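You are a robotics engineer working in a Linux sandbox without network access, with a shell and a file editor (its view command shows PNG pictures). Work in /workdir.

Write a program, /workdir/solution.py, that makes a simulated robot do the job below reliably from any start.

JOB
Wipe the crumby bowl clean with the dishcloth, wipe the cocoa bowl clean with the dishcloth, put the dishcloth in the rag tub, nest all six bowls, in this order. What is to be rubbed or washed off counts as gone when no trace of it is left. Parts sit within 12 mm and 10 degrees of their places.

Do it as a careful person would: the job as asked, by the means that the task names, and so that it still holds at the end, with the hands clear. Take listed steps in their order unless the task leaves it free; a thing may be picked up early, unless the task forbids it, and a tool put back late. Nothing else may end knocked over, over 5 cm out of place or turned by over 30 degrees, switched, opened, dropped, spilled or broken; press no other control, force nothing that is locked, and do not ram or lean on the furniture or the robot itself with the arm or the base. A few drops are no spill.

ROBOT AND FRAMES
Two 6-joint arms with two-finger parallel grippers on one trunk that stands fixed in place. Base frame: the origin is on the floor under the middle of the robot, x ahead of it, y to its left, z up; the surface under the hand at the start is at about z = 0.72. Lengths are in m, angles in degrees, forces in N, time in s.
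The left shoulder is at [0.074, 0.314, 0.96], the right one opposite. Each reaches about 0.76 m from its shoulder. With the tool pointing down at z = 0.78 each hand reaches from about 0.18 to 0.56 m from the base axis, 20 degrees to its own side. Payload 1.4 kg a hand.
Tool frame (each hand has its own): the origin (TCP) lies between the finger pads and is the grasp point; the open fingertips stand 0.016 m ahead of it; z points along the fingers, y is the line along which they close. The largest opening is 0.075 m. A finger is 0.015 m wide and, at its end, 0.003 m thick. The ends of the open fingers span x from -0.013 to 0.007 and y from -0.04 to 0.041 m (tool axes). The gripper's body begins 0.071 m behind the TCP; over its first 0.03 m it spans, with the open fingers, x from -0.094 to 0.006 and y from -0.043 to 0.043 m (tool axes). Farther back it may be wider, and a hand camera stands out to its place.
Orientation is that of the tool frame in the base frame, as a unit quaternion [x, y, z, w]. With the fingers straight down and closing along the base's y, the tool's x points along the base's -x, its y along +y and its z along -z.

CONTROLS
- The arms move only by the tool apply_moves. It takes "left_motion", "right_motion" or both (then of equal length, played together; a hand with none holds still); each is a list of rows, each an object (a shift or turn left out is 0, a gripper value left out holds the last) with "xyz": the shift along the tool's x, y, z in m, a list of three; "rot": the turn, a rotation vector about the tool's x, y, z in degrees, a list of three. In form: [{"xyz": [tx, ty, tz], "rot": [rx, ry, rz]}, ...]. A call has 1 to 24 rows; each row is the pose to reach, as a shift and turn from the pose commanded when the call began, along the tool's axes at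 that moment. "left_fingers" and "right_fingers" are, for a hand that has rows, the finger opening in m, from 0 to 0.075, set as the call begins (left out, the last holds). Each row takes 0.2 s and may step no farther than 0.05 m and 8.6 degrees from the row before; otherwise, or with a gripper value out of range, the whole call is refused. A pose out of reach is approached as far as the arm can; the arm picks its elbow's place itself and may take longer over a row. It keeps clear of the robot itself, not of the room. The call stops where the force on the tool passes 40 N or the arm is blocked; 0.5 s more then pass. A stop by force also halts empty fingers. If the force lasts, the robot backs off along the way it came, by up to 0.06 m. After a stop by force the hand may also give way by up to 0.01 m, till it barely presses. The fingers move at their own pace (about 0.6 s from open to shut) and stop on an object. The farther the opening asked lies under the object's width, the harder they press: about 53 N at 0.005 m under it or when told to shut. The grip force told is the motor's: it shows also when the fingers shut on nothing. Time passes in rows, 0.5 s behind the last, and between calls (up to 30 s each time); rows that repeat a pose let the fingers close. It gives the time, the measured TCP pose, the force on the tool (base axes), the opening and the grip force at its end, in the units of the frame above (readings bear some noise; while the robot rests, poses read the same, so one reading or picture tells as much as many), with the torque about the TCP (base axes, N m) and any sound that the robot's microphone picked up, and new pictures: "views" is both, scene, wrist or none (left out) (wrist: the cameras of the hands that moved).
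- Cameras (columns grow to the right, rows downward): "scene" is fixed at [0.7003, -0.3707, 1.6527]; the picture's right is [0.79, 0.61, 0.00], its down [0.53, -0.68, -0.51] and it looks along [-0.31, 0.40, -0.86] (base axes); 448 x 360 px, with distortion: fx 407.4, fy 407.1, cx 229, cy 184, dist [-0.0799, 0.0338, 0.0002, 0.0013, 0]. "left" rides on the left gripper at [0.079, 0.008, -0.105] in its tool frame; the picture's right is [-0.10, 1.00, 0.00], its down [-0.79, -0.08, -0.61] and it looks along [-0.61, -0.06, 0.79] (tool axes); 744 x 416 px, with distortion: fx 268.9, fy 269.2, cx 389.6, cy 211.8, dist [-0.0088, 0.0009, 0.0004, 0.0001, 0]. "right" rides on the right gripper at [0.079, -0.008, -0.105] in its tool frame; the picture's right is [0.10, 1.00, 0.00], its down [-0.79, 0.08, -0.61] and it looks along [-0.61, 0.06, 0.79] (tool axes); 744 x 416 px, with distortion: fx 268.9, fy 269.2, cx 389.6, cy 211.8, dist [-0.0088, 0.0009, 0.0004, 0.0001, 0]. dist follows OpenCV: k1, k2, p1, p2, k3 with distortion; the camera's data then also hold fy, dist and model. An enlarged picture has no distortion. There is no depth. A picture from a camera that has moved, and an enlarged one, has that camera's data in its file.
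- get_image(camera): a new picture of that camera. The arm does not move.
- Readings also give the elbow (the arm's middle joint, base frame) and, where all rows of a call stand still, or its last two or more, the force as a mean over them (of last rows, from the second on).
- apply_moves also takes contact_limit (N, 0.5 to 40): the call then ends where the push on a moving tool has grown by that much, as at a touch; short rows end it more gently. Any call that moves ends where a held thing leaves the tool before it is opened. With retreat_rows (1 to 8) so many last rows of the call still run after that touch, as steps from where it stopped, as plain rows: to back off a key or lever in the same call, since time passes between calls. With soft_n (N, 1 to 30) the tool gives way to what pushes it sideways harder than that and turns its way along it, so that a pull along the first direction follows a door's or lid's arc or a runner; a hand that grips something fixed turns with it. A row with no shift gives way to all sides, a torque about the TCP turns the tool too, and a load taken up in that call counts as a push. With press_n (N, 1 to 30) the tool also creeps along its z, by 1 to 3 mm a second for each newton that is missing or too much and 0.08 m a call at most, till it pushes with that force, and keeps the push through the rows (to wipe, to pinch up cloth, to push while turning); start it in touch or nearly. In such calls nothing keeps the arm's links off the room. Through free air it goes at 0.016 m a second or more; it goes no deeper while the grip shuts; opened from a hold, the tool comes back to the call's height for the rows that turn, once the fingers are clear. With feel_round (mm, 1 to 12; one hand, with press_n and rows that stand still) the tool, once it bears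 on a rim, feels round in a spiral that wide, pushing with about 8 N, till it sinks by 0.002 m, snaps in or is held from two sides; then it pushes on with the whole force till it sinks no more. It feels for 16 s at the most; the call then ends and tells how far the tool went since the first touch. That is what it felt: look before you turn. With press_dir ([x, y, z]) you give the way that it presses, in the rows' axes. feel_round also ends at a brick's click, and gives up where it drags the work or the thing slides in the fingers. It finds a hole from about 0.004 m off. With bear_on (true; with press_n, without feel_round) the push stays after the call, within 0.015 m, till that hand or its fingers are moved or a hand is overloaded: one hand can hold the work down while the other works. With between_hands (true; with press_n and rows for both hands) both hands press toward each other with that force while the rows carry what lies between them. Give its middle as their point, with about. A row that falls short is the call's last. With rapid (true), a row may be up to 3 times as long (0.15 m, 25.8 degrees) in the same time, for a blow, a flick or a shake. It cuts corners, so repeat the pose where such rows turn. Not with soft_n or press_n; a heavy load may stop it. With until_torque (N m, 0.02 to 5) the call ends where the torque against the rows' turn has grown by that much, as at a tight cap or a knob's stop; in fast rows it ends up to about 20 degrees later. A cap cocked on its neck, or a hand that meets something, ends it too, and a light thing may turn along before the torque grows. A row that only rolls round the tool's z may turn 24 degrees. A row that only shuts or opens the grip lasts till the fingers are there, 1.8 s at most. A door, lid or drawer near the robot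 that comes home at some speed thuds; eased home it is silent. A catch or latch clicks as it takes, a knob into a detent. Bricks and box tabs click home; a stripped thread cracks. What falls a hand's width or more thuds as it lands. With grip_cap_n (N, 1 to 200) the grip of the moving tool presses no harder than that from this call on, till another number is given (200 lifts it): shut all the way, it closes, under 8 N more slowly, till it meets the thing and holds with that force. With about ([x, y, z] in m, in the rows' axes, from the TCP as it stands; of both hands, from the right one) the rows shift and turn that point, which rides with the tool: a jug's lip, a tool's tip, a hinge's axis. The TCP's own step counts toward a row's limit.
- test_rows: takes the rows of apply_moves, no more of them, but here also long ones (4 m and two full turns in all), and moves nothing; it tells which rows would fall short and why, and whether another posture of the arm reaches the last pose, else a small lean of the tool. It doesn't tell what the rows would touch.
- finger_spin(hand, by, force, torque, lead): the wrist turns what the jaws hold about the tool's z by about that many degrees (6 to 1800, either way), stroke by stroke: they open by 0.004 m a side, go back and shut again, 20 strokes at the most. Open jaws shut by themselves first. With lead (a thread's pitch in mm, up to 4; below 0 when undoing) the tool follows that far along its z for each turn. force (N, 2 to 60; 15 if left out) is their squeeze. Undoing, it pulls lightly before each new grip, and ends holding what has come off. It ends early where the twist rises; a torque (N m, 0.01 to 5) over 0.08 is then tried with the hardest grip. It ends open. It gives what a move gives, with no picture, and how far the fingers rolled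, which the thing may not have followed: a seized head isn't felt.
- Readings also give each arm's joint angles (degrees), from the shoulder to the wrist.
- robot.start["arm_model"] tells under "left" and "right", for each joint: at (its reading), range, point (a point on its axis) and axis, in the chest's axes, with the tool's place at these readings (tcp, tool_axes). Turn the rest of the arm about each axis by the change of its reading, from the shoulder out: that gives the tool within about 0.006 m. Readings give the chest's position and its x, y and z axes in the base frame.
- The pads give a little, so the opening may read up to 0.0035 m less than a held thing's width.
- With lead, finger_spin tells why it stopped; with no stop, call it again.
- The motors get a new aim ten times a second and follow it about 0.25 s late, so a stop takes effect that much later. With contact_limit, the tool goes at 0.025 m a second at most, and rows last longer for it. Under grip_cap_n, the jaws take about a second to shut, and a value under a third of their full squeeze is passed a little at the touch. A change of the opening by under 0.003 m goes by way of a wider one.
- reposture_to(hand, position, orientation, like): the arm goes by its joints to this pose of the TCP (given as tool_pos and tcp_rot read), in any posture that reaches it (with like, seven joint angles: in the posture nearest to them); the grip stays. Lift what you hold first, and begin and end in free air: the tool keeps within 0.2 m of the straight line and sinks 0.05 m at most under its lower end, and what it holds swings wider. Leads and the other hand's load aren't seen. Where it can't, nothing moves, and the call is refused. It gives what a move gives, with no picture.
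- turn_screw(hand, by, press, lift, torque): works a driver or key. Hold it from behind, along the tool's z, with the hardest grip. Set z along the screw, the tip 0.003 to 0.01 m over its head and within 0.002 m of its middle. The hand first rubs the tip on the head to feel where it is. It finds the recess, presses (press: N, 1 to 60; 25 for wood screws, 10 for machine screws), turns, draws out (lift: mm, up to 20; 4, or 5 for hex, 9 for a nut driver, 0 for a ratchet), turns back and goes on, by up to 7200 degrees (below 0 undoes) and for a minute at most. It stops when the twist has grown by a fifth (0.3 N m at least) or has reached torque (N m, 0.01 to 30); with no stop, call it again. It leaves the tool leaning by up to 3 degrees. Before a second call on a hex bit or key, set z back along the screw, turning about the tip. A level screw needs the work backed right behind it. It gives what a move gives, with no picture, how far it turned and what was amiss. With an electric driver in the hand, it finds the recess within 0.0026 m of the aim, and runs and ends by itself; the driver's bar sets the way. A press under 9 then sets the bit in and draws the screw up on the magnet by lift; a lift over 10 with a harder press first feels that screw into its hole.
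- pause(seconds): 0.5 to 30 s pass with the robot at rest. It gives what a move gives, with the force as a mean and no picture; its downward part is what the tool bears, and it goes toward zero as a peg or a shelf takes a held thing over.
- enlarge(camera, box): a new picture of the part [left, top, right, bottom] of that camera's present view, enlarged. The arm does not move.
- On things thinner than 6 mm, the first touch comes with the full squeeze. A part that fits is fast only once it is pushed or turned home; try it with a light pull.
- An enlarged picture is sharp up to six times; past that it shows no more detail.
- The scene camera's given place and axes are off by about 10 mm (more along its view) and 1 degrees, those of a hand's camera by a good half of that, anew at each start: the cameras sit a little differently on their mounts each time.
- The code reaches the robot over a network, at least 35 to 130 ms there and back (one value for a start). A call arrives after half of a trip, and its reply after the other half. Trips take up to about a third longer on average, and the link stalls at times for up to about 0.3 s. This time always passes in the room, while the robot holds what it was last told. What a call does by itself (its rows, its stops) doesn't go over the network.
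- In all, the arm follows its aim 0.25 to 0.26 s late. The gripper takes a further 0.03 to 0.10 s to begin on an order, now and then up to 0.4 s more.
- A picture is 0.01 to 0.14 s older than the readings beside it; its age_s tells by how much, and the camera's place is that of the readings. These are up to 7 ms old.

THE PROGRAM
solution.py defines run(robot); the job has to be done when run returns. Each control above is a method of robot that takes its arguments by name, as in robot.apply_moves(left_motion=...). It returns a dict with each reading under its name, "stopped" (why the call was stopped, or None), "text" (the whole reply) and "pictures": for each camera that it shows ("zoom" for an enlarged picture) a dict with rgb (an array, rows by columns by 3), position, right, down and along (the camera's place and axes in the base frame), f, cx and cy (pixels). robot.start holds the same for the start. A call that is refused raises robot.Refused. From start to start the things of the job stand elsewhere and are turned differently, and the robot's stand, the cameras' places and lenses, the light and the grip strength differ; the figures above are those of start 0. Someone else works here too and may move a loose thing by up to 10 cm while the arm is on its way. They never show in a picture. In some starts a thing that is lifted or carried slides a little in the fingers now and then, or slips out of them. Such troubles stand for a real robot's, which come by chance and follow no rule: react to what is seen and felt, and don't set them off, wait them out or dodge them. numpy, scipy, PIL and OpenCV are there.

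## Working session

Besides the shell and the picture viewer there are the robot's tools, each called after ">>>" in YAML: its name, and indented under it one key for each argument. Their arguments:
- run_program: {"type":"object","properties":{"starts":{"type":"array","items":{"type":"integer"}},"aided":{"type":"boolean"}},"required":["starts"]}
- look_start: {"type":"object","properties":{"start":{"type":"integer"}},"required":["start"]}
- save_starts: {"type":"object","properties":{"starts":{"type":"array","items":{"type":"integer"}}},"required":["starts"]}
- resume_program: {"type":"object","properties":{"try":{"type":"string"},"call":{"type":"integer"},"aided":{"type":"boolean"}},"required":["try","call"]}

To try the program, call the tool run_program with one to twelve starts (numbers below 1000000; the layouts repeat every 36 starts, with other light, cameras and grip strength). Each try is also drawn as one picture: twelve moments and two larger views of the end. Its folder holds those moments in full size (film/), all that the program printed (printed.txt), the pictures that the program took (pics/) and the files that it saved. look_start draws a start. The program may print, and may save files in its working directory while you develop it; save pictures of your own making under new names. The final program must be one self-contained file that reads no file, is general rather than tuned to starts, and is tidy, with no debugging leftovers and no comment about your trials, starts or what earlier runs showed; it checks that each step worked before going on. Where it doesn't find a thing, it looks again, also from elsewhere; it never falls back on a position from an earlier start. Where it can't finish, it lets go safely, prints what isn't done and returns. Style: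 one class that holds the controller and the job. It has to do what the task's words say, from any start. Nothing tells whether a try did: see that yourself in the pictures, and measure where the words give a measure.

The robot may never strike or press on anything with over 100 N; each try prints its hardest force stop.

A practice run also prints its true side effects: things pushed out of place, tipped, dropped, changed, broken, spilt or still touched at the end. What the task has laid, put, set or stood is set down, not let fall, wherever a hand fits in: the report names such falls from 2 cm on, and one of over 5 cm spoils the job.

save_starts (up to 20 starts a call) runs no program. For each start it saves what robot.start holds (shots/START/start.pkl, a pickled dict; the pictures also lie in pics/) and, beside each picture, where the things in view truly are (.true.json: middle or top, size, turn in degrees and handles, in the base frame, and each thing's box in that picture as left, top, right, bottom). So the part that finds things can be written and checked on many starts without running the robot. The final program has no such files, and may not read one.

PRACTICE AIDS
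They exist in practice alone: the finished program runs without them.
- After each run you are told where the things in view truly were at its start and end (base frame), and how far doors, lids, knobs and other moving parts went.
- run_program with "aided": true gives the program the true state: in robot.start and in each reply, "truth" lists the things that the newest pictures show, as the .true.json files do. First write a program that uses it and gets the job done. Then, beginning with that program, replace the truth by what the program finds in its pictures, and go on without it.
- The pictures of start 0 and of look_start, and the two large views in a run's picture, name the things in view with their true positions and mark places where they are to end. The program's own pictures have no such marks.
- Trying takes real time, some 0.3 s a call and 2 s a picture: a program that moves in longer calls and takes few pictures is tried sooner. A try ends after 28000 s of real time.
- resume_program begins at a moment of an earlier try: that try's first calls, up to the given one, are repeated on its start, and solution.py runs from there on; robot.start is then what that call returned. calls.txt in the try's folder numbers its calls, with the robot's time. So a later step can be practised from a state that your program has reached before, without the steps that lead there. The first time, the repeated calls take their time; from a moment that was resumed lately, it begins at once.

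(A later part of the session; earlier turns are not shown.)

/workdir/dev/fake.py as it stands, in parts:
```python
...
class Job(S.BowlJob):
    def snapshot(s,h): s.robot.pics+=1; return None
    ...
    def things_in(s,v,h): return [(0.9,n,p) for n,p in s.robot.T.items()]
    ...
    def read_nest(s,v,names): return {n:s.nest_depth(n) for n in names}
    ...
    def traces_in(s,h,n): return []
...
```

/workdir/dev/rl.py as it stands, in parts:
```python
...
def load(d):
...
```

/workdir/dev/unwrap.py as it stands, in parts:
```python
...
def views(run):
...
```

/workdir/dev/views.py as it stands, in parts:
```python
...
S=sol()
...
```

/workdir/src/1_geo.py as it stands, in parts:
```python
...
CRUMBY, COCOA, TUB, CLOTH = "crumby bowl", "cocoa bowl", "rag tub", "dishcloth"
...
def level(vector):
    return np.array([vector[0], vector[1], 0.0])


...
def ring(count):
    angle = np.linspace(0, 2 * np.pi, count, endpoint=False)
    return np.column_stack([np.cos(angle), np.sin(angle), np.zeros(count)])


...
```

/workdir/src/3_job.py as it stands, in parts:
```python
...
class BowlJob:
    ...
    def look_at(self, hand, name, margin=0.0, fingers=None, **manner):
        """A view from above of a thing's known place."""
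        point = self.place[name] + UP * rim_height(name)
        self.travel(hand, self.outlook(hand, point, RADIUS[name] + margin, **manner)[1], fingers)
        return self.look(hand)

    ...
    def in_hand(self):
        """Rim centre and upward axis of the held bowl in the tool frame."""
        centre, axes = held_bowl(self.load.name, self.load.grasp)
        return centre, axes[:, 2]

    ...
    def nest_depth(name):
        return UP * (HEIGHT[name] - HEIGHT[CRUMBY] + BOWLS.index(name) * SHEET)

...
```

```bash
cd /workdir && for f in dev/build.sh dev/foot.py dev/fake.py dev/views.py dev/x_nest.py dev/x_cloth.py dev/rl.py; do echo "=== $f"; cat $f; done; ls dev; nproc; free -g
```

```text
=== dev/build.sh
#!/bin/bash
# build.sh            clean solution ; build.sh dev [experiment.py]  with logging footer
cd /workdir; cat src/1_geo.py src/2_vis.py src/3_job.py > ${OUT:-solution.py}
if [ "$1" = dev ]; then
 { echo; echo "_EXPERIMENT = None; _SPY = False"; echo "_TRACED = [n for n in 'survey calibrate sight sight_nest sight_held move press pick_cloth wipe_stance rub traces_in cloth_in_tub plan_grip pick_bowl carry seat set_down transfer check_nest put_aside search relocate bring_within_reach read_nest seat_pose let_go sight_loose'.split() if hasattr(BowlJob, n)]"
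 [ -n "$2" ] && cat $2; cat dev/foot.py; } >> ${OUT:-solution.py}
fi
python -m py_compile ${OUT:-solution.py}
=== dev/foot.py


# ======== dev footer
import pickle as _pk, time as _tm, traceback as _tb
_dbg = open('dbg.txt', 'w', buffering=1)
def _fmt(v):
    if isinstance(v, SimpleNamespace):
        if hasattr(v, 'score'): return f"fit{np.round(v.centre*1000,1).tolist()} tilt{np.round(np.degrees(v.tilt),1).tolist()} s{v.score:.2f} v{v.seen:.2f}"
        if hasattr(v, 'area'): return f"cloth{np.round(v.centre[:2],3)} a{v.area:.4f} w{v.whole:.2f}"
        return 'view'
    if isinstance(v, np.ndarray): return str(np.round(v, 3).tolist()) if v.size <= 6 else f'arr{len(v)}'
    if isinstance(v, dict): return '{' + '; '.join(f'{k[:6]}:{_fmt(x)}' for k, x in v.items()) + '}'
    if isinstance(v, (tuple, list)): return '(' + ', '.join(_fmt(x) for x in v[:6]) + ')'
    if isinstance(v, (float, np.floating)): return f'{v:.3f}'
    return str(v)[:40]
class _Rec:
    def __init__(s, robot):
        s._r = robot; s.start = robot.start; s.Refused = robot.Refused; s.n = 0; s.truth = {}; s.t = 0
        s.f = open('log.pkl', 'wb') if getattr(robot, 'replay', False) is not True else None
        s._put('start', {}, robot.start)
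    def _put(s, name, k, r):
        for t in r.get('truth') or []:
            if 'centre' in t and (('bowl' in t['name']) or 'tub' in t['name'] or 'cloth' in t['name']):
                key = CLOTH if 'cloth' in t['name'] else min(VESSELS, key=lambda n: abs(2 * RADIUS[n] - t['size'][0]))
                s.truth[key] = t
        s.t = r.get('time', s.t)
        if s.f:
            r = dict(r); r['pictures'] = {c: dict(p, rgb=None) for c, p in (r.get('pictures') or {}).items()}
            _pk.dump((name, k, r), s.f); s.f.flush()
    def __getattr__(s, name):
        def call(**k):
            r = getattr(s._r, name)(**k); s.n += 1; s._put(name, k, r)
            odd = r.get('stopped') or [f'{a}: {b}' for a, b in r.items() if 'out of reach' in a]
            if odd: print(s.n, '!!', str(odd)[:230], file=_dbg)
            for a, b in r.items():
                if 'sound' in a or 'heard' in a: print(s.n, 'SOUND', a, b, file=_dbg)
            return r
        return call
def _trace(name):
    f = getattr(BowlJob, name)
    def g(self, *a, **k):
        rb = self.robot; n0 = rb.n
        r = f(self, *a, **k); extra = ''
        if _SPY and name in ('let_go', 'set_down'): rb.get_image(camera='scene')
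        nm = next((x for x in a if isinstance(x, str) and x in RADIUS), None)
        if name == 'sight' and r is not None and nm in rb.truth:
            extra = f"err{np.round((r.centre - rb.truth[nm]['centre'] - UP * (HEIGHT[nm] / 2 - BEAD)) * 1000, 1).tolist()}"
        if name in ('read_nest', 'set_down', 'let_go') and CRUMBY in rb.truth:
            c = np.array(rb.truth[CRUMBY]['centre'])
            extra = f'TRUE {c[:2].tolist()} ' + ' '.join(f"{np.round((np.array(rb.truth[b]['centre']) - c) * 1000).astype(int).tolist()}t{rb.truth[b]['tilt']}" for b in BOWLS[1:] if b in rb.truth and apart(rb.truth[b]['centre'], c) < .06)
        shown = _fmt(r)
        if name == 'read_nest' and r: shown = ' '.join(f"{np.round(x[:2] * 1000).astype(int).tolist()}" for n, x in r.items() if n != CRUMBY)
        if name in ('sight_nest', 'seat_pose') and (r is not None) and CRUMBY in rb.truth:
            ft = r if name == 'sight_nest' else a[1]; shown = _fmt(ft); extra = f"err{np.round((ft.centre - rb.truth[CRUMBY]['centre'] - UP * (HEIGHT[CRUMBY] / 2 - BEAD)) * 1000, 1).tolist()}"
        if name == 'sight_held': extra = f"p{np.round(self.grasp[:3] * 1000, 1).tolist()} a{np.round(np.degrees(self.grasp[3:]), 1).tolist()} w{self.opening(a[0])} F{self.reading[a[0] + '_grip_force']}"
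        if name == 'move': shown = f"{r} err{np.round((self.pose(a[0])[0] - a[1][-1][0]) * 1000, 1).tolist()} z{self.pose(a[0])[0][2]} w{self.opening(a[0])}"; a = a[:1]
        if name == 'press': shown = f"{r} {self.pose(a[0])[0].tolist()} F{self.reading[a[0] + '_force']} w{self.opening(a[0])}"; a = a[:2]
        if name == 'survey': extra = ' '.join(f"{n[:3]}{np.round((p - rb.truth[n]['centre'])[:2] * 1000).astype(int).tolist() if n in rb.truth else np.round(p[:2], 3).tolist()}" for n, p in self.place.items())
        if name == 'check_nest': extra = 'lag ' + ' '.join(str(np.round(np.degrees(x), 2).tolist()) for x in self.lag.values())
        if name == 'calibrate': extra = _fmt(self.mount[a[0]] * 1000)
        print(f"{n0}-{rb.n} t{rb.t:.0f} {name}", *[_fmt(x) for x in a if isinstance(x, (str, float, int))], '->', shown, extra, file=_dbg)
        return r
    setattr(BowlJob, name, g)
for _n in _TRACED: _trace(_n)
def run(robot):
    try: (_EXPERIMENT or BowlJob.run)(BowlJob(_Rec(robot)))
    except Exception: _tb.print_exc(file=_dbg); raise
    print('cpu', round(_tm.process_time()), file=_dbg)
=== dev/fake.py
"""kinematic fake robot + mocked vision, for testing planners on all layouts"""
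import sys, os, pickle, json, time, importlib.util, numpy as np
from types import SimpleNamespace as NS
os.system('OUT=/tmp/clean.py dev/build.sh')
spec=importlib.util.spec_from_file_location('S','/tmp/clean.py'); S=importlib.util.module_from_spec(spec); spec.loader.exec_module(S)
from scipy.spatial.transform import Rotation
def truth(s):
    T={}
    for c in ('scene','left','right'):
        for t in json.load(open(f'shots/{s}/pics/000_{c}.true.json'))['things']:
            if 'top' in t and 'tub' in t['name']: T[S.TUB]=S.level(t['top'])
            if 'bowl' in t['name']:
                T[min(S.BOWLS,key=lambda n:abs(2*S.RADIUS[n]-t['size'][0]))]=S.level(t['centre'])
            if 'cloth' in t['name']: T[S.CLOTH]=S.level(t['centre'])
    return T
class Refused(Exception): pass
class Fake:
    Refused=Refused
    def __init__(s,n):
        s.start=pickle.load(open(f'shots/{n}/start.pkl','rb')); s.T=truth(n); s.r=dict(s.start); s.t=0; s.calls=0; s.pics=0; s.ev=[]
        s.cmd={h:(np.array(s.r[h+'_tool_pos']),Rotation.from_quat(s.r[h+'_tcp_rot']).as_matrix()) for h in S.SHOULDER}
        s.q={h:S.posture(h,s.cmd[h]).angles for h in s.cmd}; s.job=None; s.gap=1; s.free=99; s.ct=0
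    def apply_moves(s,**k):
        s.calls+=1; h='left' if 'left_motion' in k else 'right'; rows=k[h+'_motion']; p,R=s.cmd[h]; assert 1<=len(rows)<=24,len(rows)
        dt=0.2*len(rows)+0.5; s.t+=dt; s.ct+=dt*(S.CLOTH in s.job.holding.values())
        last=(p,R)
        for r in rows:
            pose=(p+R@r['xyz'],R@S.turn(np.radians(r['rot'])))
            assert np.linalg.norm(pose[0]-last[0])<=0.05 and np.degrees(np.linalg.norm(S.turn_vector(last[1].T@pose[1])))<=8.6,('row',)
            last=pose; f=S.freedom(h,pose)
            if f<s.free: s.free=f; s.free_at=s.where()
            q=S.posture(h,pose).angles; s.q[h]=np.clip(s.q[h],q-S.JOINT_LAG,q+S.JOINT_LAG)
            w=s.where()
            if s.job.place and w.split('>')[-2:][0] in ('travel','park','carry'):
                g=s.job.clearance(h,pose,s.r[h+'_gripper_width'],ignore=s.job.nest if 'carry' in w else ())
                if g<s.gap: s.gap=g; s.gap_at=w
        s.cmd[h]=last; m=S.pose_of(h,s.q[h])
        if 'press_n' in k: m=(np.r_[m[0][:2],0.741],m[1]); s.cmd[h]=S.shifted(m,-0.011*S.UP); s.q[h]=S.posture(h,m).angles
        if 'set_down' in s.where() and s.job.holding[h] in S.BOWLS:
            z=(m[0]+m[1]@s.job.in_hand[0])[2]; m=S.shifted(m,S.UP*max(0,S.rim_height(s.job.holding[h])+0.002-z))
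        s.r=dict(s.r,stopped=None); s.r[h+'_tool_pos']=m[0].tolist(); s.r[h+'_tcp_rot']=Rotation.from_matrix(m[1]).as_quat().tolist()
        if h+'_fingers' in k: s.r[h+'_gripper_width']=max(0.005,k[h+'_fingers'])
        return s.r
    def where(s):
        f=sys._getframe(); out=[]
        while f:
            if f.f_code.co_filename=='/tmp/clean.py': out.append(f.f_code.co_name)
            f=f.f_back
        return '>'.join(n for n in out[::-1] if n not in ('run','send','go','<lambda>'))
class Job(S.BowlJob):
    def snapshot(s,h): s.robot.pics+=1; return None
    def calibrate(s,h,shots): s.mount[h]=np.array([0.079,0,-0.105])
    def view_of(s,h,shot): return NS(pivot=None)
    def things_in(s,v,h): return [(0.9,n,p) for n,p in s.robot.T.items()]
    def fit(s,n,p): return NS(centre=S.level(p)+S.UP*S.rim_height(n),tilt=np.zeros(2),normal=S.UP,score=.9,seen=.9)
    def sight(s,v,n,spans=None): s.note(n,s.robot.T[n]); return s.fit(n,s.robot.T[n])
    def sight_nest(s,v): return s.fit(S.CRUMBY,s.robot.T[S.CRUMBY])
    def read_nest(s,v,names): return {n:s.nest_depth(n) for n in names}
    def sight_held(s,*a): return True
    def set_down(s,h,seat):
        n=s.holding[h]; super().set_down(h,seat); s.robot.T[n]=s.place[n]
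        if S.apart(s.place[n],s.place[S.CRUMBY])>.03 or n==S.CRUMBY: s.robot.ev.append(f'{n[:4]}->{np.round(s.place[n][:2],2)}')
    def plan_grip(s,*a,**k):
        r=super().plan_grip(*a,**k); s.robot.ev.append(f'{r[0][0]}{np.degrees(r[3]):.0f}'); return r
    def wipe_stance(s,*a):
        r=super().wipe_stance(*a); s.st=r; return r
    def rub(s,h,n,st,t): s.robot.ev.append(f'w{np.degrees(st[1]):.0f}'); return super().rub(h,n,st,t)
    def tub_poses(s,h):
        r=super().tub_poses(h); s.tp=r; return r
    def traces_in(s,h,n): return []
    def cloth_in_tub(s,h):
        lo=s.tp[1]; s.robot.ev.append(f'tub{np.degrees(np.arccos(-lo[1][2,2])):.0f}/{(lo[0]+.016*lo[1][:,2])[2]-.72:.3f}'); s.place[S.CLOTH]=s.place[S.TUB]; return True
if __name__=='__main__':
    for n in map(int,sys.argv[1:] or range(36)):
        rb=Fake(n); j=Job(rb); rb.job=j; S.find_cloth=lambda v,*a:NS(centre=rb.T[S.CLOTH],whole=1,area=.01,yaw=0.1); t=time.process_time(); S.fit_rims=lambda v,r,g,*a:NS(centre=g[:3],tilt=g[3:],seen=.5,score=.8)
        S.print=lambda m:rb.ev.append('' if m.startswith('All') else '<<'+m+'>>')
        j.run()
        print(n,f'cpu{time.process_time()-t:.0f} t{rb.t:.0f}/{rb.ct:.0f} n{rb.calls} p{rb.pics} free{rb.free:.1f}',rb.free_at[-40:] if rb.free<1 else '',f'gap{rb.gap*1000:.0f}',rb.gap_at[-40:] if rb.gap<0.002 else '',*rb.ev,flush=True)
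=== dev/views.py
"""calibrated views of a logged run"""
import sys,re; sys.path.insert(0,'dev')
from rl import *
from scipy.spatial.transform import Rotation as Rot
S=sol()
class Run:
    def __init__(s,run):
        s.L=load(run); s.dbg=open(f'runs/{run}/dbg.txt').read().split('\n'); s.M={}
        for line in s.dbg:
            m=re.match(r'\S+ \S+ calibrate (\w+) -> None (.*)',line)
            if m: s.M[m[1]]=np.array(eval(m[2]))/1000
    def reading(s,n):
        while 'left_tool_pos' not in s.L[n][2]: n-=1
        return s.L[n][2]
    def view(s,n):
        r=s.L[n][2]; h=next(iter(r['pictures'])); h=s.L[n][1].get('camera',h); q=s.reading(n)
        pose=(np.array(q[h+'_tool_pos']),Rot.from_quat(q[h+'_tcp_rot']).as_matrix())
        v=S.make_view(pic(r)); v.eye,v.pivot=pose[0]+pose[1]@s.M[h],pose[0]; S.hide_gripper(v,pose,q[h+'_gripper_width']); v.pose=pose; v.hand=h; v.w=q[h+'_gripper_width']
        return v
    def truth(s,n):
        T={}
        for _,_,r in s.L[:n+1]:
            for t in r.get('truth') or []:
                if 'centre' in t and ('bowl' in t['name'] or 'tub' in t['name']): T[min(S.VESSELS,key=lambda k:abs(2*S.RADIUS[k]-t['size'][0]))]=t
        return T
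def draw(v,*rims,g=0.7):
    im=(255*(v.rgb/255)**g).astype(np.uint8).copy()
    for k,r in enumerate(rims):
        for p in S.project(v,r).reshape(-1,2)[::2]: cv2.circle(im,tuple(np.round(p).astype(int).tolist()),1,[(255,0,0),(0,255,0),(0,120,255),(255,255,0)][k%4],-1)
    return im
=== dev/x_nest.py
def _nest(job):
    try:
        job.survey(VESSELS + (CLOTH,))
        job.nest_bowls()
    except (RuntimeError, job.robot.Refused) as trouble:
        print('STOP', trouble)
    job.clear_hands()
_EXPERIMENT = _nest
_SPY = True
=== dev/x_cloth.py
def _cloth(job):
    job.nest_bowls = lambda: None
    BowlJob.run(job)
_EXPERIMENT = _cloth
=== dev/rl.py
import pickle,glob,json,cv2,numpy as np,sys,os,importlib.util
def load(d):
    L=[]
    files=sorted(f for f in glob.glob(f'runs/{d}/pics/*.png') if '/000_' not in f)
    if not os.path.exists(f'runs/{d}/log.pkl'):
        L=[('start',{},{})]
        for line in open(f'runs/{d}/calls.txt'):
            n=line.split()[3]; r={}
            if n in ('get_image','enlarge'):
                f=files.pop(0); r={'pictures':{f[:-4].split('_')[-1]:dict(json.load(open(f[:-3]+'json')),file=f)}}
            L.append((n,{},r))
        return L
    with open(f'runs/{d}/log.pkl','rb') as f:
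        while True:
            try: L.append(pickle.load(f))
            except Exception: break
    for n,k,r in L:
        for c,p in r['pictures'].items(): p['file']=f'runs/{d}/pics/000_{c}.png' if n=='start' else files.pop(0) if files else None
    return L
def pic(r,c=None):
    c=c or next(iter(r['pictures'])); p=r['pictures'][c]; return dict(p,rgb=cv2.imread(p['file'])[...,::-1].copy())
def sol():
    os.system('OUT=/tmp/clean.py dev/build.sh')
    spec=importlib.util.spec_from_file_location('S','/tmp/clean.py'); S=importlib.util.module_from_spec(spec); spec.loader.exec_module(S); return S
def mosaic(ims,out,ncol=2,w=744):
    ims=[cv2.resize(i,(w,int(i.shape[0]*w/i.shape[1])),interpolation=cv2.INTER_AREA) for i in ims]; h=max(i.shape[0] for i in ims)
    M=np.zeros((h*((len(ims)+ncol-1)//ncol),w*ncol,3),np.uint8)
    for k,i in enumerate(ims): M[k//ncol*h:k//ncol*h+i.shape[0],k%ncol*w:k%ncol*w+w]=i
    cv2.imwrite(out,M[...,::-1])
def label(im,t):
    im=np.ascontiguousarray(im); cv2.putText(im,str(t),(5,22),0,0.7,(255,255,0),2); return im
if __name__=='__main__':
    L=load(sys.argv[1]); ns=list(map(int,sys.argv[3:])); nc=int(sys.argv[2])
    mosaic([label((255*(pic(L[n][2])['rgb']/255)**0.75).astype(np.uint8),n) for n in ns],'dev/a.png',nc,744 if nc<3 else 1500//nc)
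a.png
b.png
base.py
build.sh
e1.py
e2.py
fake.py
foot.py
kin.py
lagan.py
mos.py
ref.py
rl.py
rows.pkl
set1.py
sheet0.png
sheet1.png
sheet2.png
strip.py
summ.py
t1.py
t2.py
t3.py
t4.py
t5.py
t6.py
t7.py
t_gloss.py
t_tr.py
tune.py
unwrap.py
views.py
vis.py
x_cloth.py
x_grip.py
x_nest.py
2
               total        used        free      shared  buff/cache   available
Mem:               3           0           3           0           0           3
Swap:              0           0           0
```

```bash
cd /workdir && python - <<'E'
import re
p='dev/build.sh'; s=open(p).read()
s=re.sub(r"for n in '.*?'\.split", "for n in 'survey calibrate sight sight_nest sight_held move press pick_cloth wipe_stance rub traces_in cloth_in_tub plan_grip pick_bowl carry seat set_down transfer sits_in_nest put_aside search relocate bring_within_reach seat_pose let_go secure stand sight_cloth wipe stow_cloth look_round'.split", s)
open(p,'w').write(s)
p='dev/foot.py'; s=open(p).read()
s=s.replace("if hasattr(v, 'score'): return","if hasattr(v, 'score') and hasattr(v, 'centre'): return")
s=s.replace("('read_nest', 'set_down', 'let_go')","('sits_in_nest', 'set_down', 'let_go')")
s=s.replace("""        if name == 'read_nest' and r: shown = ' '.join(f"{np.round(x[:2] * 1000).astype(int).tolist()}" for n, x in r.items() if n != CRUMBY)\n""",
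"""        if name == 'sits_in_nest': shown += ' ' + ' '.join(f"{np.round(x[:2] * 1000).astype(int).tolist()}" for n, x in self.nest.items() if n != CRUMBY)\n""")
s=s.replace("self.grasp","self.load.grasp")
s=s.replace("if name == 'check_nest': extra = 'lag ' + ' '.join(str(np.round(np.degrees(x), 2).tolist()) for x in self.lag.values())",
 "if name in ('sight', 'sight_nest'): extra += ' E' + ' '.join(f'{e[0] * 1000:.0f},{np.degrees(e[1]):.1f},{np.degrees(e[2]):.1f}' for e in [a[0].error])\n        if name == 'secure' and r: return r")
open(p,'w').write(s)
p='dev/views.py'; s=open(p).read()
s=s.replace("v.pose=pose;","v.error=np.zeros(3); v.pose=pose;")
open(p,'w').write(s)
p='dev/x_cloth.py'; s=open(p).read(); s=s.replace("lambda: None","lambda: True"); open(p,'w').write(s)
p='dev/fake.py'; s=open(p).read()
s=s.replace("def things_in(s,v,h)","def things_in(s,v)")
s=s.replace("    def read_nest(s,v,names): return {n:s.nest_depth(n) for n in names}\n","")
s=s.replace("def traces_in(s,h,n): return []","def traces_in(s,n,r):\n        try: return super().traces_in(n,r)\n        except AttributeError: s.robot.ev.append('L'+s.lasthand[0]); return [],True")
s=s.replace("def snapshot(s,h): s.robot.pics+=1; return None","def snapshot(s,h): s.robot.pics+=1; s.lasthand=h; return None")
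s=s.replace("lo=s.tp[1];","s.look_at(h,S.TUB,0.02,0.075,distance=0.25); lo=s.tp[1];")
s=s.replace("S.find_cloth=lambda v,*a:NS(centre=rb.T[S.CLOTH],whole=1,area=.01,yaw=0.1)","S.find_rims=lambda v,r,near,*a,**k:[NS(centre=near,score=.8)]; S.find_cloth=lambda v,*a:NS(centre=rb.T[S.CLOTH],whole=1,area=.01,yaw=0.1,edge=(1000*(rb.T[S.CLOTH]+.06*S.ring(8))[:,:2]).astype(np.float32))")
s=s.replace("    return T\n","    if S.TUB not in T: T[S.TUB]=TUBS.get(s)\n    return T\nTUBS={}\n",1)
open(p,'w').write(s)
E
python - <<'E'
import json
for c in ('scene','left','right'):
    print([ (t['name'],t.get('centre') or t.get('top')) for t in json.load(open(f'/workdir/shots/23/pics/000_{c}.true.json'))['things']])
E
grep -h -i "tub" runs/009_start23/*.txt | head -5; ls runs
```

```text
[('dishcloth', [0.265, -0.298, 0.725]), ('crumby bowl', [0.413, 0.09, 0.75]), ('cocoa bowl', [0.282, -0.11, 0.747]), ('prep bowl', [0.255, 0.286, 0.745]), ('prep bowl', [0.535, 0.41, 0.743]), ('prep bowl', [0.265, 0.464, 0.74]), ('prep bowl', [0.221, 0.111, 0.738]), ('rag tub', [0.522, -0.224, 0.758]), ('empty tray trolley', [0.45, 0.92, 0.937])]
[('dishcloth', [0.265, -0.298, 0.725]), ('crumby bowl', [0.413, 0.09, 0.75]), ('cocoa bowl', [0.282, -0.11, 0.747]), ('prep bowl', [0.255, 0.286, 0.745]), ('prep bowl', [0.535, 0.41, 0.743]), ('prep bowl', [0.265, 0.464, 0.74]), ('prep bowl', [0.221, 0.111, 0.738]), ('rag tub', [0.522, -0.224, 0.758]), ('empty tray trolley', [0.45, 0.92, 0.937])]
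[('dishcloth', [0.265, -0.298, 0.725]), ('crumby bowl', [0.413, 0.09, 0.75]), ('cocoa bowl', [0.282, -0.11, 0.747]), ('prep bowl', [0.255, 0.286, 0.745]), ('prep bowl', [0.535, 0.41, 0.743]), ('prep bowl', [0.265, 0.464, 0.74]), ('prep bowl', [0.221, 0.111, 0.738]), ('rag tub', [0.522, -0.224, 0.758]), ('empty tray trolley', [0.45, 0.92, 0.937])]
002_start1
004_start0
005_start0
006_start0
007_start0
007_start10
007_start2
008_start0
008_start10
008_start17
008_start2
009_start0
009_start10
009_start17
009_start2
009_start23
009_start5
010_start0
010_start1
010_start10
010_start17
010_start2
010_start23
010_start3
010_start5
011_start0
011_start10
011_start17
011_start20
011_start3
011_start5
```

```bash
cd /workdir && python - <<'E'
p='dev/fake.py'; s=open(p).read()
s=s.replace("if 'top' in t and 'tub' in t['name']: T[S.TUB]=S.level(t['top'])","if 'tub' in t['name']: T[S.TUB]=S.level(t.get('top') or t['centre'])")
s=s.replace("    if S.TUB not in T: T[S.TUB]=TUBS.get(s)\n    return T\nTUBS={}\n","    return T\n")
open(p,'w').write(s)
E
export OMP_NUM_THREADS=1; time python dev/fake.py 0 2 8
```

```text
Traceback (most recent call last):
  File "/workdir/dev/fake.py", line 78, in <module>
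    j.run()
    ~~~~~^^
  File "/tmp/clean.py", line 564, in run
    self.done[step] = action()
                      ~~~~~~^^
  File "/tmp/clean.py", line 562, in <lambda>
    actions = lambda: self.wipe(CRUMBY), lambda: self.wipe(COCOA), self.stow_cloth, self.nest_bowls
                      ~~~~~~~~~^^^^^^^^
  File "/tmp/clean.py", line 1032, in wipe
    traces, all_seen = self.traces_in(name, rounds)
                       ~~~~~~~~~~~~~~^^^^^^^^^^^^^^
  File "/workdir/dev/fake.py", line 70, in traces_in
    try: return super().traces_in(n,r)
                ~~~~~~~~~~~~~~~~~^^^^^
  File "/tmp/clean.py", line 1074, in traces_in
    pixels = project(view, tilted(fit.centre - UP * HEIGHT[name] + reach * ring(16), fit.tilt, view.pivot))
                           ~~~~~~^^^^^^^^^^^^^^^^^^^^^^^^^^^^^^^^^^^^^^^^^^^^^^^^^^^^^^^^^^^^^^^^^^^^^^^^^
  File "/tmp/clean.py", line 293, in tilted
    return (points - pivot) @ turn([tilt[0], tilt[1], 0.0]) + pivot
            ~~~~~~~^~~~~~~
TypeError: unsupported operand type(s) for -: 'float' and 'NoneType'

real	0m4.694s
user	0m3.123s
sys	0m0.269s
```

```bash
cd /workdir && sed -i 's/except AttributeError: s.robot.ev/except TypeError: s.robot.ev/' dev/fake.py; export OMP_NUM_THREADS=1; (timeout 560 python dev/fake.py $(seq 0 17) > /tmp/f1.txt 2>&1 &  timeout 560 python dev/fake.py $(seq 18 35) > /tmp/f2.txt 2>&1; wait); cat /tmp/f1.txt /tmp/f2.txt
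```

```text
0 cpu12 t206/49 n133 p56 free3.2  gap23  w20 Lr w0 Lr tub26/0.020 r29 l29 l25 l21 l19 
1 cpu11 t216/48 n137 p56 free3.4  gap27  w14 Lr w0 Lr tub44/0.056 r29 l29 l25 l21 r19 
2 cpu11 t216/50 n138 p56 free2.9  gap27  w14 Lr w0 Lr tub44/0.032 r29 l29 l45 l21 r19 
3 cpu13 t219/50 n134 p55 free4.2  gap25  w7 Lr w0 Lr tub32/0.020 r29 l29 l25 l21 r19 
4 cpu12 t210/49 n133 p56 free2.7  gap31  w20 Lr w0 Lr tub26/0.020 r29 l29 l25 l21 l19 
5 cpu13 t202/49 n133 p56 free5.5  gap37  w20 Lr w0 Lr tub10/0.020 r29 l29 l25 l21 l19 
6 cpu11 t212/50 n133 p56 free6.0  gap23  w14 Lr w0 Lr tub32/0.020 r29 l29 l25 l21 l19 
7 cpu15 t269/50 n175 p68 free5.6  gap29  l29 larg->[0.4  0.39] l19 tiny->[ 0.57 -0.03] l30 crum->[0.42 0.16] w20 Lr w0 Lr tub44/0.032 r29 l29 l25 l21 r19 
8 cpu15 t273/49 n175 p68 free6.0  gap46  l29 larg->[0.56 0.32] l19 tiny->[0.42 0.28] l30 crum->[0.49 0.1 ] w20 Lr w0 Lr tub44/0.032 r29 l29 l45 l21 l19 
9 cpu10 t209/50 n135 p56 free5.3  gap38  w20 Lr w0 Lr tub44/0.032 r29 l29 l25 l21 l19 
10 cpu13 t203/50 n133 p55 free6.0  gap16  w0 Lr w0 Lr tub10/0.020 r29 l29 l25 l21 l19 
11 cpu12 t207/51 n133 p55 free6.0  gap32  w14 Lr w0 Lr tub18/0.020 r29 l29 l25 l21 r19 
12 cpu12 t208/50 n135 p56 free5.6  gap33  w20 Lr w0 Lr tub18/0.020 r29 l29 l25 l21 r19 
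13 cpu11 t214/50 n137 p56 free3.4  gap27  w14 Lr w0 Lr tub38/0.032 r29 l29 l25 l21 r19 
14 cpu13 t210/50 n134 p55 free6.0  gap22  w7 Lr w0 Lr tub18/0.020 r29 l29 l25 l21 r19 
15 cpu12 t203/50 n133 p55 free6.0  gap13  w7 Lr w0 Lr tub10/0.020 r29 l29 l25 l21 l19 
16 cpu12 t204/49 n132 p55 free6.0  gap25  w7 Lr w0 Lr tub18/0.020 r29 l29 l25 l21 l19 
17 cpu13 t211/50 n135 p55 free6.0  gap8  w0 Lr w0 Lr tub10/0.020 r29 l29 l25 l21 r19 
18 cpu12 t215/50 n135 p56 free6.0  gap23  w14 Lr w0 Lr tub26/0.020 r29 l29 l32 l21 l19 
19 cpu13 t216/51 n133 p55 free6.0  gap30  w14 Lr w0 Lr tub18/0.020 r29 l29 l25 l21 r19 
20 cpu13 t211/50 n134 p55 free6.0  gap20  w7 Lr w0 Lr tub18/0.020 r29 l29 l25 l21 r19 
21 cpu13 t201/49 n133 p56 free5.6  gap28  w20 Lr w0 Lr tub10/0.020 r29 l29 l25 l21 l19 
22 cpu13 t207/52 n132 p55 free6.0  gap26  w7 Lr w0 Lr tub10/0.020 r29 l29 l25 l21 l19 
23 cpu13 t202/49 n133 p55 free4.0  gap25  w7 Lr w0 Lr tub10/0.020 r29 l29 l25 l21 l19 
24 cpu13 t256/49 n164 p64 free6.0  gap15  l19 tiny->[0.54 0.47] r30 crum->[0.39 0.16] w14 Lr w0 Lr tub32/0.020 r29 l29 l25 l21 l19 
25 cpu11 t215/50 n135 p55 free4.2  gap29  w20 Lr w0 Lr tub38/0.032 r29 l29 l25 l21 r19 
26 cpu10 t210/49 n134 p56 free4.2  gap30  w14 Lr w0 Lr tub38/0.032 r29 l29 l25 l21 l19 
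27 cpu14 t271/49 n175 p68 free5.7  gap35  l29 larg->[0.54 0.34] r19 tiny->[ 0.6  -0.09] l30 crum->[0.47 0.12] w20 Lr w0 Lr tub44/0.032 r29 l29 l25 l21 r19 
28 cpu12 t226/50 n137 p56 free4.2  gap38  w20 Lr w0 Lr tub32/0.032 r29 l29 l25 l21 r19 
29 cpu11 t212/51 n134 p55 free6.0  gap28  w14 Lr w0 Lr tub26/0.020 r29 r29 l25 l21 r19 
30 cpu9 t210/50 n135 p56 free6.0  gap21  w14 Lr w0 Lr tub26/0.020 r29 l29 l25 l21 l19 
31 cpu14 t203/50 n132 p55 free5.2  gap20  w0 Lr w0 Lr tub10/0.020 r29 l29 l25 l21 l19 
32 cpu13 t212/51 n134 p55 free6.0  gap24  w14 Lr w0 Lr tub26/0.020 r29 l29 l25 l21 r19 
33 cpu12 t212/50 n135 p55 free5.5  gap31  w20 Lr w0 Lr tub32/0.020 r29 l29 l25 l21 r19 
34 cpu12 t217/50 n135 p55 free6.0  gap23  w20 Lr w0 Lr tub26/0.020 r29 r29 l25 l21 r19 
35 cpu13 t238/49 n159 p64 free4.4  gap34  l19 tiny->[0.56 0.27] l30 crum->[0.5  0.09] w20 Lr w0 Lr tub26/0.020 r29 l29 l25 l21 l19 
```

```bash
cd /workdir && cp -r src src_v4 && dev/build.sh dev && tail -5 solution.py && df -h /workdir | tail -1 && du -sh runs
```

```text
for _n in _TRACED: _trace(_n)
def run(robot):
    try: (_EXPERIMENT or BowlJob.run)(BowlJob(_Rec(robot)))
    except Exception: _tb.print_exc(file=_dbg); raise
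    print('cpu', round(_tm.process_time()), file=_dbg)
/dev/vda        252G  2.4G   79G   3% /
822M	runs
```

>>> run_program:
  starts: [1,2,7,8,15,17,20,24,29,35]
  aided: true

```text
start 1: the program ran to its end; ended at 222 s after 110 calls; force stops 0; side effects: none; picture: runs/012_start1/film.png
truly, at the start (base frame, m): dishcloth middle [0.415, -0.398, 0.725]; crumby bowl middle [0.563, -0.01, 0.75], turned -90.0 degrees; cocoa bowl middle [0.423, -0.229, 0.747], turned -86.0 degrees; rag tub top [0.745, -0.249, 0.724], turned -127.0 degrees; prep bowl middle [0.398, 0.196, 0.745], turned -93.0 degrees; prep bowl middle [0.603, 0.244, 0.743], turned 166.0 degrees; prep bowl middle [0.388, 0.411, 0.74], turned 35.0 degrees; prep bowl middle [0.367, -0.025, 0.738], turned -70.0 degrees
truly, at the end (base frame, m): dishcloth middle [0.598, -0.313, 0.729]; crumby bowl middle [0.565, -0.033, 0.75], turned -60.0 degrees; cocoa bowl middle [0.423, -0.229, 0.747], turned -86.0 degrees; rag tub top [0.745, -0.249, 0.724], turned -127.0 degrees; prep bowl middle [0.398, 0.196, 0.745], turned -93.0 degrees; prep bowl middle [0.603, 0.244, 0.743], turned 166.0 degrees; prep bowl middle [0.388, 0.411, 0.74], turned 35.0 degrees; prep bowl middle [0.367, -0.025, 0.738], turned -70.0 degrees
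truly, parts that move: pastry box lid flap turns from 90 (shut) to 0 (open) degrees: 0 at the start, 0 to 0 on the way, 0 at the end; pastry box left lid wing turns from 90 (shut) to 0 (open) degrees: 0 at the start, 0 to 0 on the way, 0 at the end; pastry box lid turns from 90 (shut) to 0 (open) degrees: 0 at the start, 0 to 0 on the way, 0 at the end; pastry box right lid wing turns from 90 (shut) to 0 (open) degrees: 0 at the start, 0 to 0 on the way, 0 at the end
Stopped: the rag tub cannot be seen from above.
Not done, or not seen to be done: put the dishcloth in the rag tub; nest the bowls.

start 2: the program ran to its end; ended at 820 s after 296 calls; force stops 0; side effects: bowl cloth on the floor; picture: runs/012_start2/film.png
truly, at the start (base frame, m): dishcloth middle [0.415, -0.398, 0.725]; crumby bowl middle [0.563, -0.01, 0.75], turned -90.0 degrees; cocoa bowl middle [0.421, -0.231, 0.747], turned -93.0 degrees; rag tub top [0.736, -0.295, 0.724], turned -72.0 degrees; prep bowl middle [0.445, 0.186, 0.745], turned -93.0 degrees; prep bowl middle [0.8, 0.214, 0.743], turned -128.0 degrees; prep bowl middle [0.442, 0.38, 0.74], turned -35.0 degrees; prep bowl middle [0.379, 0.024, 0.738], turned -81.0 degrees
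truly, at the end (base frame, m): dishcloth middle [0.257, -0.314, 0.014]; crumby bowl middle [0.579, -0.027, 0.75], turned -53.0 degrees; cocoa bowl middle [0.425, -0.232, 0.747], turned -90.0 degrees; rag tub top [0.736, -0.295, 0.724], turned -72.0 degrees; prep bowl middle [0.445, 0.186, 0.745], turned -93.0 degrees; prep bowl middle [0.8, 0.214, 0.743], turned -128.0 degrees; prep bowl middle [0.442, 0.38, 0.74], turned -35.0 degrees; prep bowl middle [0.379, 0.024, 0.738], turned -81.0 degrees
truly, parts that move: pastry box lid flap turns from 90 (shut) to 0 (open) degrees: 0 at the start, 0 to 0 on the way, 0 at the end; pastry box left lid wing turns from 90 (shut) to 0 (open) degrees: 0 at the start, 0 to 0 on the way, 0 at the end; pastry box lid turns from 90 (shut) to 0 (open) degrees: 0 at the start, 0 to 0 on the way, 0 at the end; pastry box right lid wing turns from 90 (shut) to 0 (open) degrees: 0 at the start, 0 to 0 on the way, 0 at the end
Stopped: the rag tub cannot be seen from above.
Not done, or not seen to be done: put the dishcloth in the rag tub; nest the bowls.

start 7: the program ran to its end; ended at 321 s after 155 calls; force stops 0; side effects: bowl cloth on the floor; picture: runs/012_start7/film.png
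truly, at the start (base frame, m): dishcloth middle [0.415, -0.248, 0.725]; crumby bowl middle [0.563, 0.14, 0.75], turned -90.0 degrees; cocoa bowl middle [0.415, -0.072, 0.747], turned -90.0 degrees; rag tub top [0.683, -0.105, 0.724], turned -103.0 degrees; prep bowl middle [0.398, 0.334, 0.745], turned -90.0 degrees; prep bowl middle [0.663, 0.432, 0.743], turned 167.0 degrees; prep bowl middle [0.476, 0.531, 0.74], turned 166.0 degrees; prep bowl middle [0.38, 0.087, 0.738], turned -92.0 degrees
truly, at the end (base frame, m): dishcloth middle [0.225, -0.297, 0.011]; crumby bowl middle [0.432, 0.161, 0.75], turned -46.0 degrees; cocoa bowl middle [0.415, -0.072, 0.747], turned -90.0 degrees; rag tub top [0.683, -0.105, 0.724], turned -103.0 degrees; prep bowl middle [0.397, 0.386, 0.745], turned -76.0 degrees; prep bowl middle [0.663, 0.432, 0.743], turned 167.0 degrees; prep bowl middle [0.476, 0.531, 0.74], turned 166.0 degrees; prep bowl middle [0.56, 0.331, 0.738], turned -76.0 degrees
truly, parts that move: pastry box lid flap turns from 90 (shut) to 0 (open) degrees: 0 at the start, 0 to 0 on the way, 0 at the end; pastry box lid turns from 90 (shut) to 0 (open) degrees: 0 at the start, 0 to 0 on the way, 0 at the end; pastry box left lid wing turns from 90 (shut) to 0 (open) degrees: 0 at the start, 0 to 0 on the way, 0 at the end; pastry box right lid wing turns from 90 (shut) to 0 (open) degrees: 0 at the start, 0 to 0 on the way, 0 at the end
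Stopped: the rag tub cannot be seen from above.
Not done, or not seen to be done: put the dishcloth in the rag tub; nest the bowls.

start 8: the program ran to its end; ended at 398 s after 179 calls; force stops 0; side effects: none; picture: runs/012_start8/film.png
truly, at the start (base frame, m): dishcloth middle [0.415, -0.298, 0.725]; crumby bowl middle [0.563, 0.09, 0.75], turned -90.0 degrees; cocoa bowl middle [0.416, -0.116, 0.747], turned -90.0 degrees; rag tub top [0.705, -0.187, 0.724], turned -86.0 degrees; prep bowl middle [0.466, 0.294, 0.745], turned -94.0 degrees; prep bowl middle [0.794, 0.249, 0.743], turned 47.0 degrees; prep bowl middle [0.466, 0.464, 0.74], turned 18.0 degrees; prep bowl middle [0.391, 0.064, 0.738], turned -84.0 degrees; rag tub middle [0.705, -0.187, 0.758], turned -86.0 degrees
truly, at the end (base frame, m): dishcloth middle [0.563, -0.246, 0.731]; crumby bowl middle [0.496, 0.1, 0.75], turned -77.0 degrees; cocoa bowl middle [0.416, -0.116, 0.747], turned -90.0 degrees; rag tub top [0.705, -0.187, 0.724], turned -86.0 degrees; prep bowl middle [0.573, 0.323, 0.745], turned -92.0 degrees; prep bowl middle [0.794, 0.249, 0.743], turned 47.0 degrees; prep bowl middle [0.466, 0.464, 0.74], turned 18.0 degrees; prep bowl middle [0.424, 0.284, 0.738], turned -86.0 degrees
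truly, parts that move: pastry box lid flap turns from 90 (shut) to 0 (open) degrees: 0 at the start, 0 to 0 on the way, 0 at the end; pastry box left lid wing turns from 90 (shut) to 0 (open) degrees: 0 at the start, 0 to 0 on the way, 0 at the end; pastry box lid turns from 90 (shut) to 0 (open) degrees: 0 at the start, 0 to 0 on the way, 0 at the end; pastry box right lid wing turns from 90 (shut) to 0 (open) degrees: 0 at the start, 0 to 0 on the way, 0 at the end
Stopped: the rag tub cannot be seen from above.
Not done, or not seen to be done: put the dishcloth in the rag tub; nest the bowls.

start 15: the program ran to its end; ended at 341 s after 150 calls; force stops 0; side effects: none; picture: runs/012_start15/film.png
truly, at the start (base frame, m): dishcloth middle [0.265, -0.298, 0.725]; crumby bowl middle [0.413, 0.09, 0.75], turned -90.0 degrees; cocoa bowl middle [0.264, -0.125, 0.747], turned -93.0 degrees; rag tub top [0.513, -0.143, 0.724], turned -67.0 degrees; prep bowl middle [0.316, 0.339, 0.745], turned -90.0 degrees; prep bowl middle [0.511, 0.351, 0.743], turned 100.0 degrees; prep bowl middle [0.305, 0.496, 0.74], turned -177.0 degrees; prep bowl middle [0.228, 0.092, 0.738], turned -75.0 degrees; rag tub middle [0.513, -0.143, 0.758], turned -67.0 degrees
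truly, at the end (base frame, m): dishcloth middle [0.279, -0.33, 0.732]; crumby bowl middle [0.43, 0.076, 0.75], turned -78.0 degrees; cocoa bowl middle [0.261, -0.135, 0.747], turned -96.0 degrees; rag tub top [0.513, -0.143, 0.724], turned -67.0 degrees; prep bowl middle [0.316, 0.339, 0.745], turned -90.0 degrees; prep bowl middle [0.511, 0.351, 0.743], turned 100.0 degrees; prep bowl middle [0.305, 0.496, 0.74], turned -177.0 degrees; prep bowl middle [0.228, 0.092, 0.738], turned -75.0 degrees; rag tub middle [0.513, -0.143, 0.758], turned -67.0 degrees; pastry box lid flap middle [0.37, -0.591, 0.721], turned to 0.0 degrees (shut 90.0, open 0.0)
truly, parts that move: pastry box lid flap turns from 90 (shut) to 0 (open) degrees: 0 at the start, 0 to 0 on the way, 0 at the end; pastry box left lid wing turns from 90 (shut) to 0 (open) degrees: 0 at the start, 0 to 0 on the way, 0 at the end; pastry box lid turns from 90 (shut) to 0 (open) degrees: 0 at the start, 0 to 0 on the way, 0 at the end; pastry box right lid wing turns from 90 (shut) to 0 (open) degrees: 0 at the start, 0 to 0 on the way, 0 at the end
Stopped: the rag tub cannot be seen from above.
Not done, or not seen to be done: put the dishcloth in the rag tub; nest the bowls.

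start 17: the program ran to its end; ended at 509 s after 198 calls; force stops 0; side effects: none; picture: runs/012_start17/film.png
truly, at the start (base frame, m): dishcloth middle [0.265, -0.448, 0.725]; crumby bowl middle [0.413, -0.06, 0.75], turned -90.0 degrees; cocoa bowl middle [0.282, -0.26, 0.747], turned -90.0 degrees; rag tub top [0.493, -0.35, 0.724], turned -115.0 degrees; prep bowl middle [0.269, 0.149, 0.745], turned -93.0 degrees; prep bowl middle [0.549, 0.166, 0.743], turned -78.0 degrees; prep bowl middle [0.344, 0.335, 0.74], turned 71.0 degrees; prep bowl middle [0.23, -0.071, 0.738], turned -113.0 degrees; rag tub middle [0.493, -0.35, 0.758], turned -115.0 degrees
truly, at the end (base frame, m): dishcloth middle [0.362, -0.446, 0.73]; crumby bowl middle [0.413, -0.06, 0.75], turned -90.0 degrees; cocoa bowl middle [0.282, -0.26, 0.747], turned -90.0 degrees; rag tub top [0.493, -0.35, 0.724], turned -115.0 degrees; prep bowl middle [0.269, 0.149, 0.745], turned -93.0 degrees; prep bowl middle [0.549, 0.166, 0.743], turned -78.0 degrees; prep bowl middle [0.344, 0.335, 0.74], turned 71.0 degrees; prep bowl middle [0.23, -0.071, 0.738], turned -113.0 degrees; rag tub middle [0.493, -0.35, 0.758], turned -115.0 degrees
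truly, parts that move: pastry box lid flap turns from 90 (shut) to 0 (open) degrees: 0 at the start, 0 to 0 on the way, 0 at the end; pastry box left lid wing turns from 90 (shut) to 0 (open) degrees: 0 at the start, 0 to 0 on the way, 0 at the end; pastry box lid turns from 90 (shut) to 0 (open) degrees: 0 at the start, 0 to 0 on the way, 0 at the end; pastry box right lid wing turns from 90 (shut) to 0 (open) degrees: 0 at the start, 0 to 0 on the way, 0 at the end
Stopped: the rag tub cannot be seen from above.
Not done, or not seen to be done: put the dishcloth in the rag tub; nest the bowls.

start 20: the program ran to its end; ended at 592 s after 220 calls; force stops 0; side effects: bowl cloth is still touched; picture: runs/012_start20/film.png
truly, at the start (base frame, m): dishcloth middle [0.315, -0.398, 0.725]; crumby bowl middle [0.463, -0.01, 0.75], turned -90.0 degrees; cocoa bowl middle [0.319, -0.231, 0.747], turned -92.0 degrees; rag tub top [0.554, -0.258, 0.724], turned -124.0 degrees; prep bowl middle [0.317, 0.185, 0.745], turned -93.0 degrees; prep bowl middle [0.683, 0.168, 0.743], turned 120.0 degrees; prep bowl middle [0.431, 0.372, 0.74], turned -28.0 degrees; prep bowl middle [0.259, -0.049, 0.738], turned -84.0 degrees; rag tub middle [0.554, -0.258, 0.758], turned -124.0 degrees
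truly, at the end (base frame, m): dishcloth middle [0.324, -0.277, 0.966]; crumby bowl middle [0.478, -0.033, 0.75], turned -85.0 degrees; cocoa bowl middle [0.315, -0.243, 0.747], turned -88.0 degrees; rag tub top [0.554, -0.258, 0.724], turned -124.0 degrees; prep bowl middle [0.317, 0.185, 0.745], turned -93.0 degrees; prep bowl middle [0.683, 0.168, 0.743], turned 120.0 degrees; prep bowl middle [0.431, 0.372, 0.74], turned -28.0 degrees; prep bowl middle [0.259, -0.049, 0.738], turned -84.0 degrees; rag tub middle [0.554, -0.258, 0.758], turned -124.0 degrees
truly, parts that move: pastry box lid flap turns from 90 (shut) to 0 (open) degrees: 0 at the start, 0 to 0 on the way, 0 at the end; pastry box left lid wing turns from 90 (shut) to 0 (open) degrees: 0 at the start, 0 to 0 on the way, 0 at the end; pastry box lid turns from 90 (shut) to 0 (open) degrees: 0 at the start, 0 to 0 on the way, 0 at the end; pastry box right lid wing turns from 90 (shut) to 0 (open) degrees: 0 at the start, 0 to 0 on the way, 0 at the end
Stopped: the rag tub cannot be seen from above.
The right hand is not parked: the dishcloth is out of reach.
Not done, or not seen to be done: put the dishcloth in the rag tub; nest the bowls.

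start 24: the program ran to its end; ended at 84 s after 39 calls; force stops 0; side effects: none; picture: runs/012_start24/film.png
truly, at the start (base frame, m): dishcloth middle [0.415, -0.248, 0.725]; crumby bowl middle [0.563, 0.14, 0.75], turned -90.0 degrees; cocoa bowl middle [0.42, -0.069, 0.747], turned -87.0 degrees; rag tub top [0.624, -0.142, 0.724], turned -78.0 degrees; prep bowl middle [0.427, 0.365, 0.745], turned -90.0 degrees; prep bowl middle [0.661, 0.399, 0.743], turned 27.0 degrees; prep bowl middle [0.433, 0.538, 0.74], turned 96.0 degrees; prep bowl middle [0.381, 0.201, 0.738], turned -110.0 degrees; rag tub middle [0.624, -0.142, 0.758], turned -78.0 degrees
truly, at the end (base frame, m): dishcloth middle [0.415, -0.248, 0.725]; crumby bowl middle [0.563, 0.14, 0.75], turned -90.0 degrees; cocoa bowl middle [0.42, -0.069, 0.747], turned -87.0 degrees; rag tub top [0.624, -0.142, 0.724], turned -78.0 degrees; prep bowl middle [0.421, 0.358, 0.745], turned -87.0 degrees; prep bowl middle [0.661, 0.399, 0.743], turned 27.0 degrees; prep bowl middle [0.433, 0.538, 0.74], turned 96.0 degrees; prep bowl middle [0.527, 0.442, 0.738], turned -76.0 degrees
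truly, parts that move: pastry box lid flap turns from 90 (shut) to 0 (open) degrees: 0 at the start, 0 to 0 on the way, 0 at the end
Stopped: the crumby bowl cannot be brought within reach of the cloth.
Not done, or not seen to be done: wipe the crumby bowl; wipe the cocoa bowl; put the dishcloth in the rag tub; nest the bowls.

start 29: the program ran to its end; ended at 271 s after 120 calls; force stops 0; side effects: none; picture: runs/012_start29/film.png
truly, at the start (base frame, m): dishcloth middle [0.365, -0.448, 0.725]; crumby bowl middle [0.513, -0.06, 0.75], turned -90.0 degrees; cocoa bowl middle [0.367, -0.277, 0.747], turned -89.0 degrees; rag tub top [0.616, -0.328, 0.724], turned -120.0 degrees; prep bowl middle [0.361, 0.147, 0.745], turned -83.0 degrees; prep bowl middle [0.613, 0.193, 0.743], turned -23.0 degrees; prep bowl middle [0.357, 0.336, 0.74], turned 156.0 degrees; prep bowl middle [0.306, -0.097, 0.738], turned -94.0 degrees; rag tub middle [0.616, -0.328, 0.758], turned -120.0 degrees; empty tray trolley middle [0.55, 0.77, 0.937], turned 0.0 degrees
truly, at the end (base frame, m): dishcloth middle [0.521, -0.37, 0.734]; crumby bowl middle [0.513, -0.06, 0.75], turned -90.0 degrees; cocoa bowl middle [0.367, -0.277, 0.747], turned -89.0 degrees; rag tub top [0.616, -0.328, 0.724], turned -120.0 degrees; prep bowl middle [0.361, 0.147, 0.745], turned -83.0 degrees; prep bowl middle [0.613, 0.193, 0.743], turned -23.0 degrees; prep bowl middle [0.357, 0.336, 0.74], turned 156.0 degrees; prep bowl middle [0.306, -0.097, 0.738], turned -94.0 degrees
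truly, parts that move: pastry box lid flap turns from 90 (shut) to 0 (open) degrees: 0 at the start, 0 to 0 on the way, 0 at the end; pastry box left lid wing turns from 90 (shut) to 0 (open) degrees: 0 at the start, 0 to 0 on the way, 0 at the end; pastry box lid turns from 90 (shut) to 0 (open) degrees: 0 at the start, 0 to 0 on the way, 0 at the end; pastry box right lid wing turns from 90 (shut) to 0 (open) degrees: 0 at the start, 0 to 0 on the way, 0 at the end
Stopped: the rag tub cannot be seen from above.
Not done, or not seen to be done: put the dishcloth in the rag tub; nest the bowls.

start 35: the program ran to its end; ended at 521 s after 213 calls; force stops 0; side effects: none; picture: runs/012_start35/film.png
truly, at the start (base frame, m): dishcloth middle [0.415, -0.298, 0.725]; crumby bowl middle [0.563, 0.09, 0.75], turned -90.0 degrees; cocoa bowl middle [0.417, -0.124, 0.747], turned -94.0 degrees; rag tub top [0.618, -0.16, 0.724], turned -90.0 degrees; prep bowl middle [0.416, 0.31, 0.745], turned -89.0 degrees; prep bowl middle [0.625, 0.387, 0.743], turned -113.0 degrees; prep bowl middle [0.418, 0.52, 0.74], turned -150.0 degrees; prep bowl middle [0.371, 0.092, 0.738], turned -110.0 degrees
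truly, at the end (base frame, m): dishcloth middle [0.319, -0.278, 0.73]; crumby bowl middle [0.477, 0.088, 0.75], turned -88.0 degrees; cocoa bowl middle [0.417, -0.124, 0.747], turned -94.0 degrees; rag tub top [0.618, -0.16, 0.724], turned -90.0 degrees; prep bowl middle [0.416, 0.31, 0.745], turned -89.0 degrees; prep bowl middle [0.625, 0.387, 0.743], turned -113.0 degrees; prep bowl middle [0.418, 0.52, 0.74], turned -150.0 degrees; prep bowl middle [0.543, 0.282, 0.738], turned -75.0 degrees
truly, parts that move: pastry box lid flap turns from 90 (shut) to 0 (open) degrees: 0 at the start, 0 to 0 on the way, 0 at the end; pastry box left lid wing turns from 90 (shut) to 0 (open) degrees: 0 at the start, 0 to 0 on the way, 0 at the end; pastry box lid turns from 90 (shut) to 0 (open) degrees: 0 at the start, 0 to 0 on the way, 0 at the end; pastry box right lid wing turns from 90 (shut) to 0 (open) degrees: 0 at the start, 0 to 0 on the way, 0 at the end
Stopped: the rag tub cannot be seen from above.
Not done, or not seen to be done: put the dishcloth in the rag tub; nest the bowls.
```

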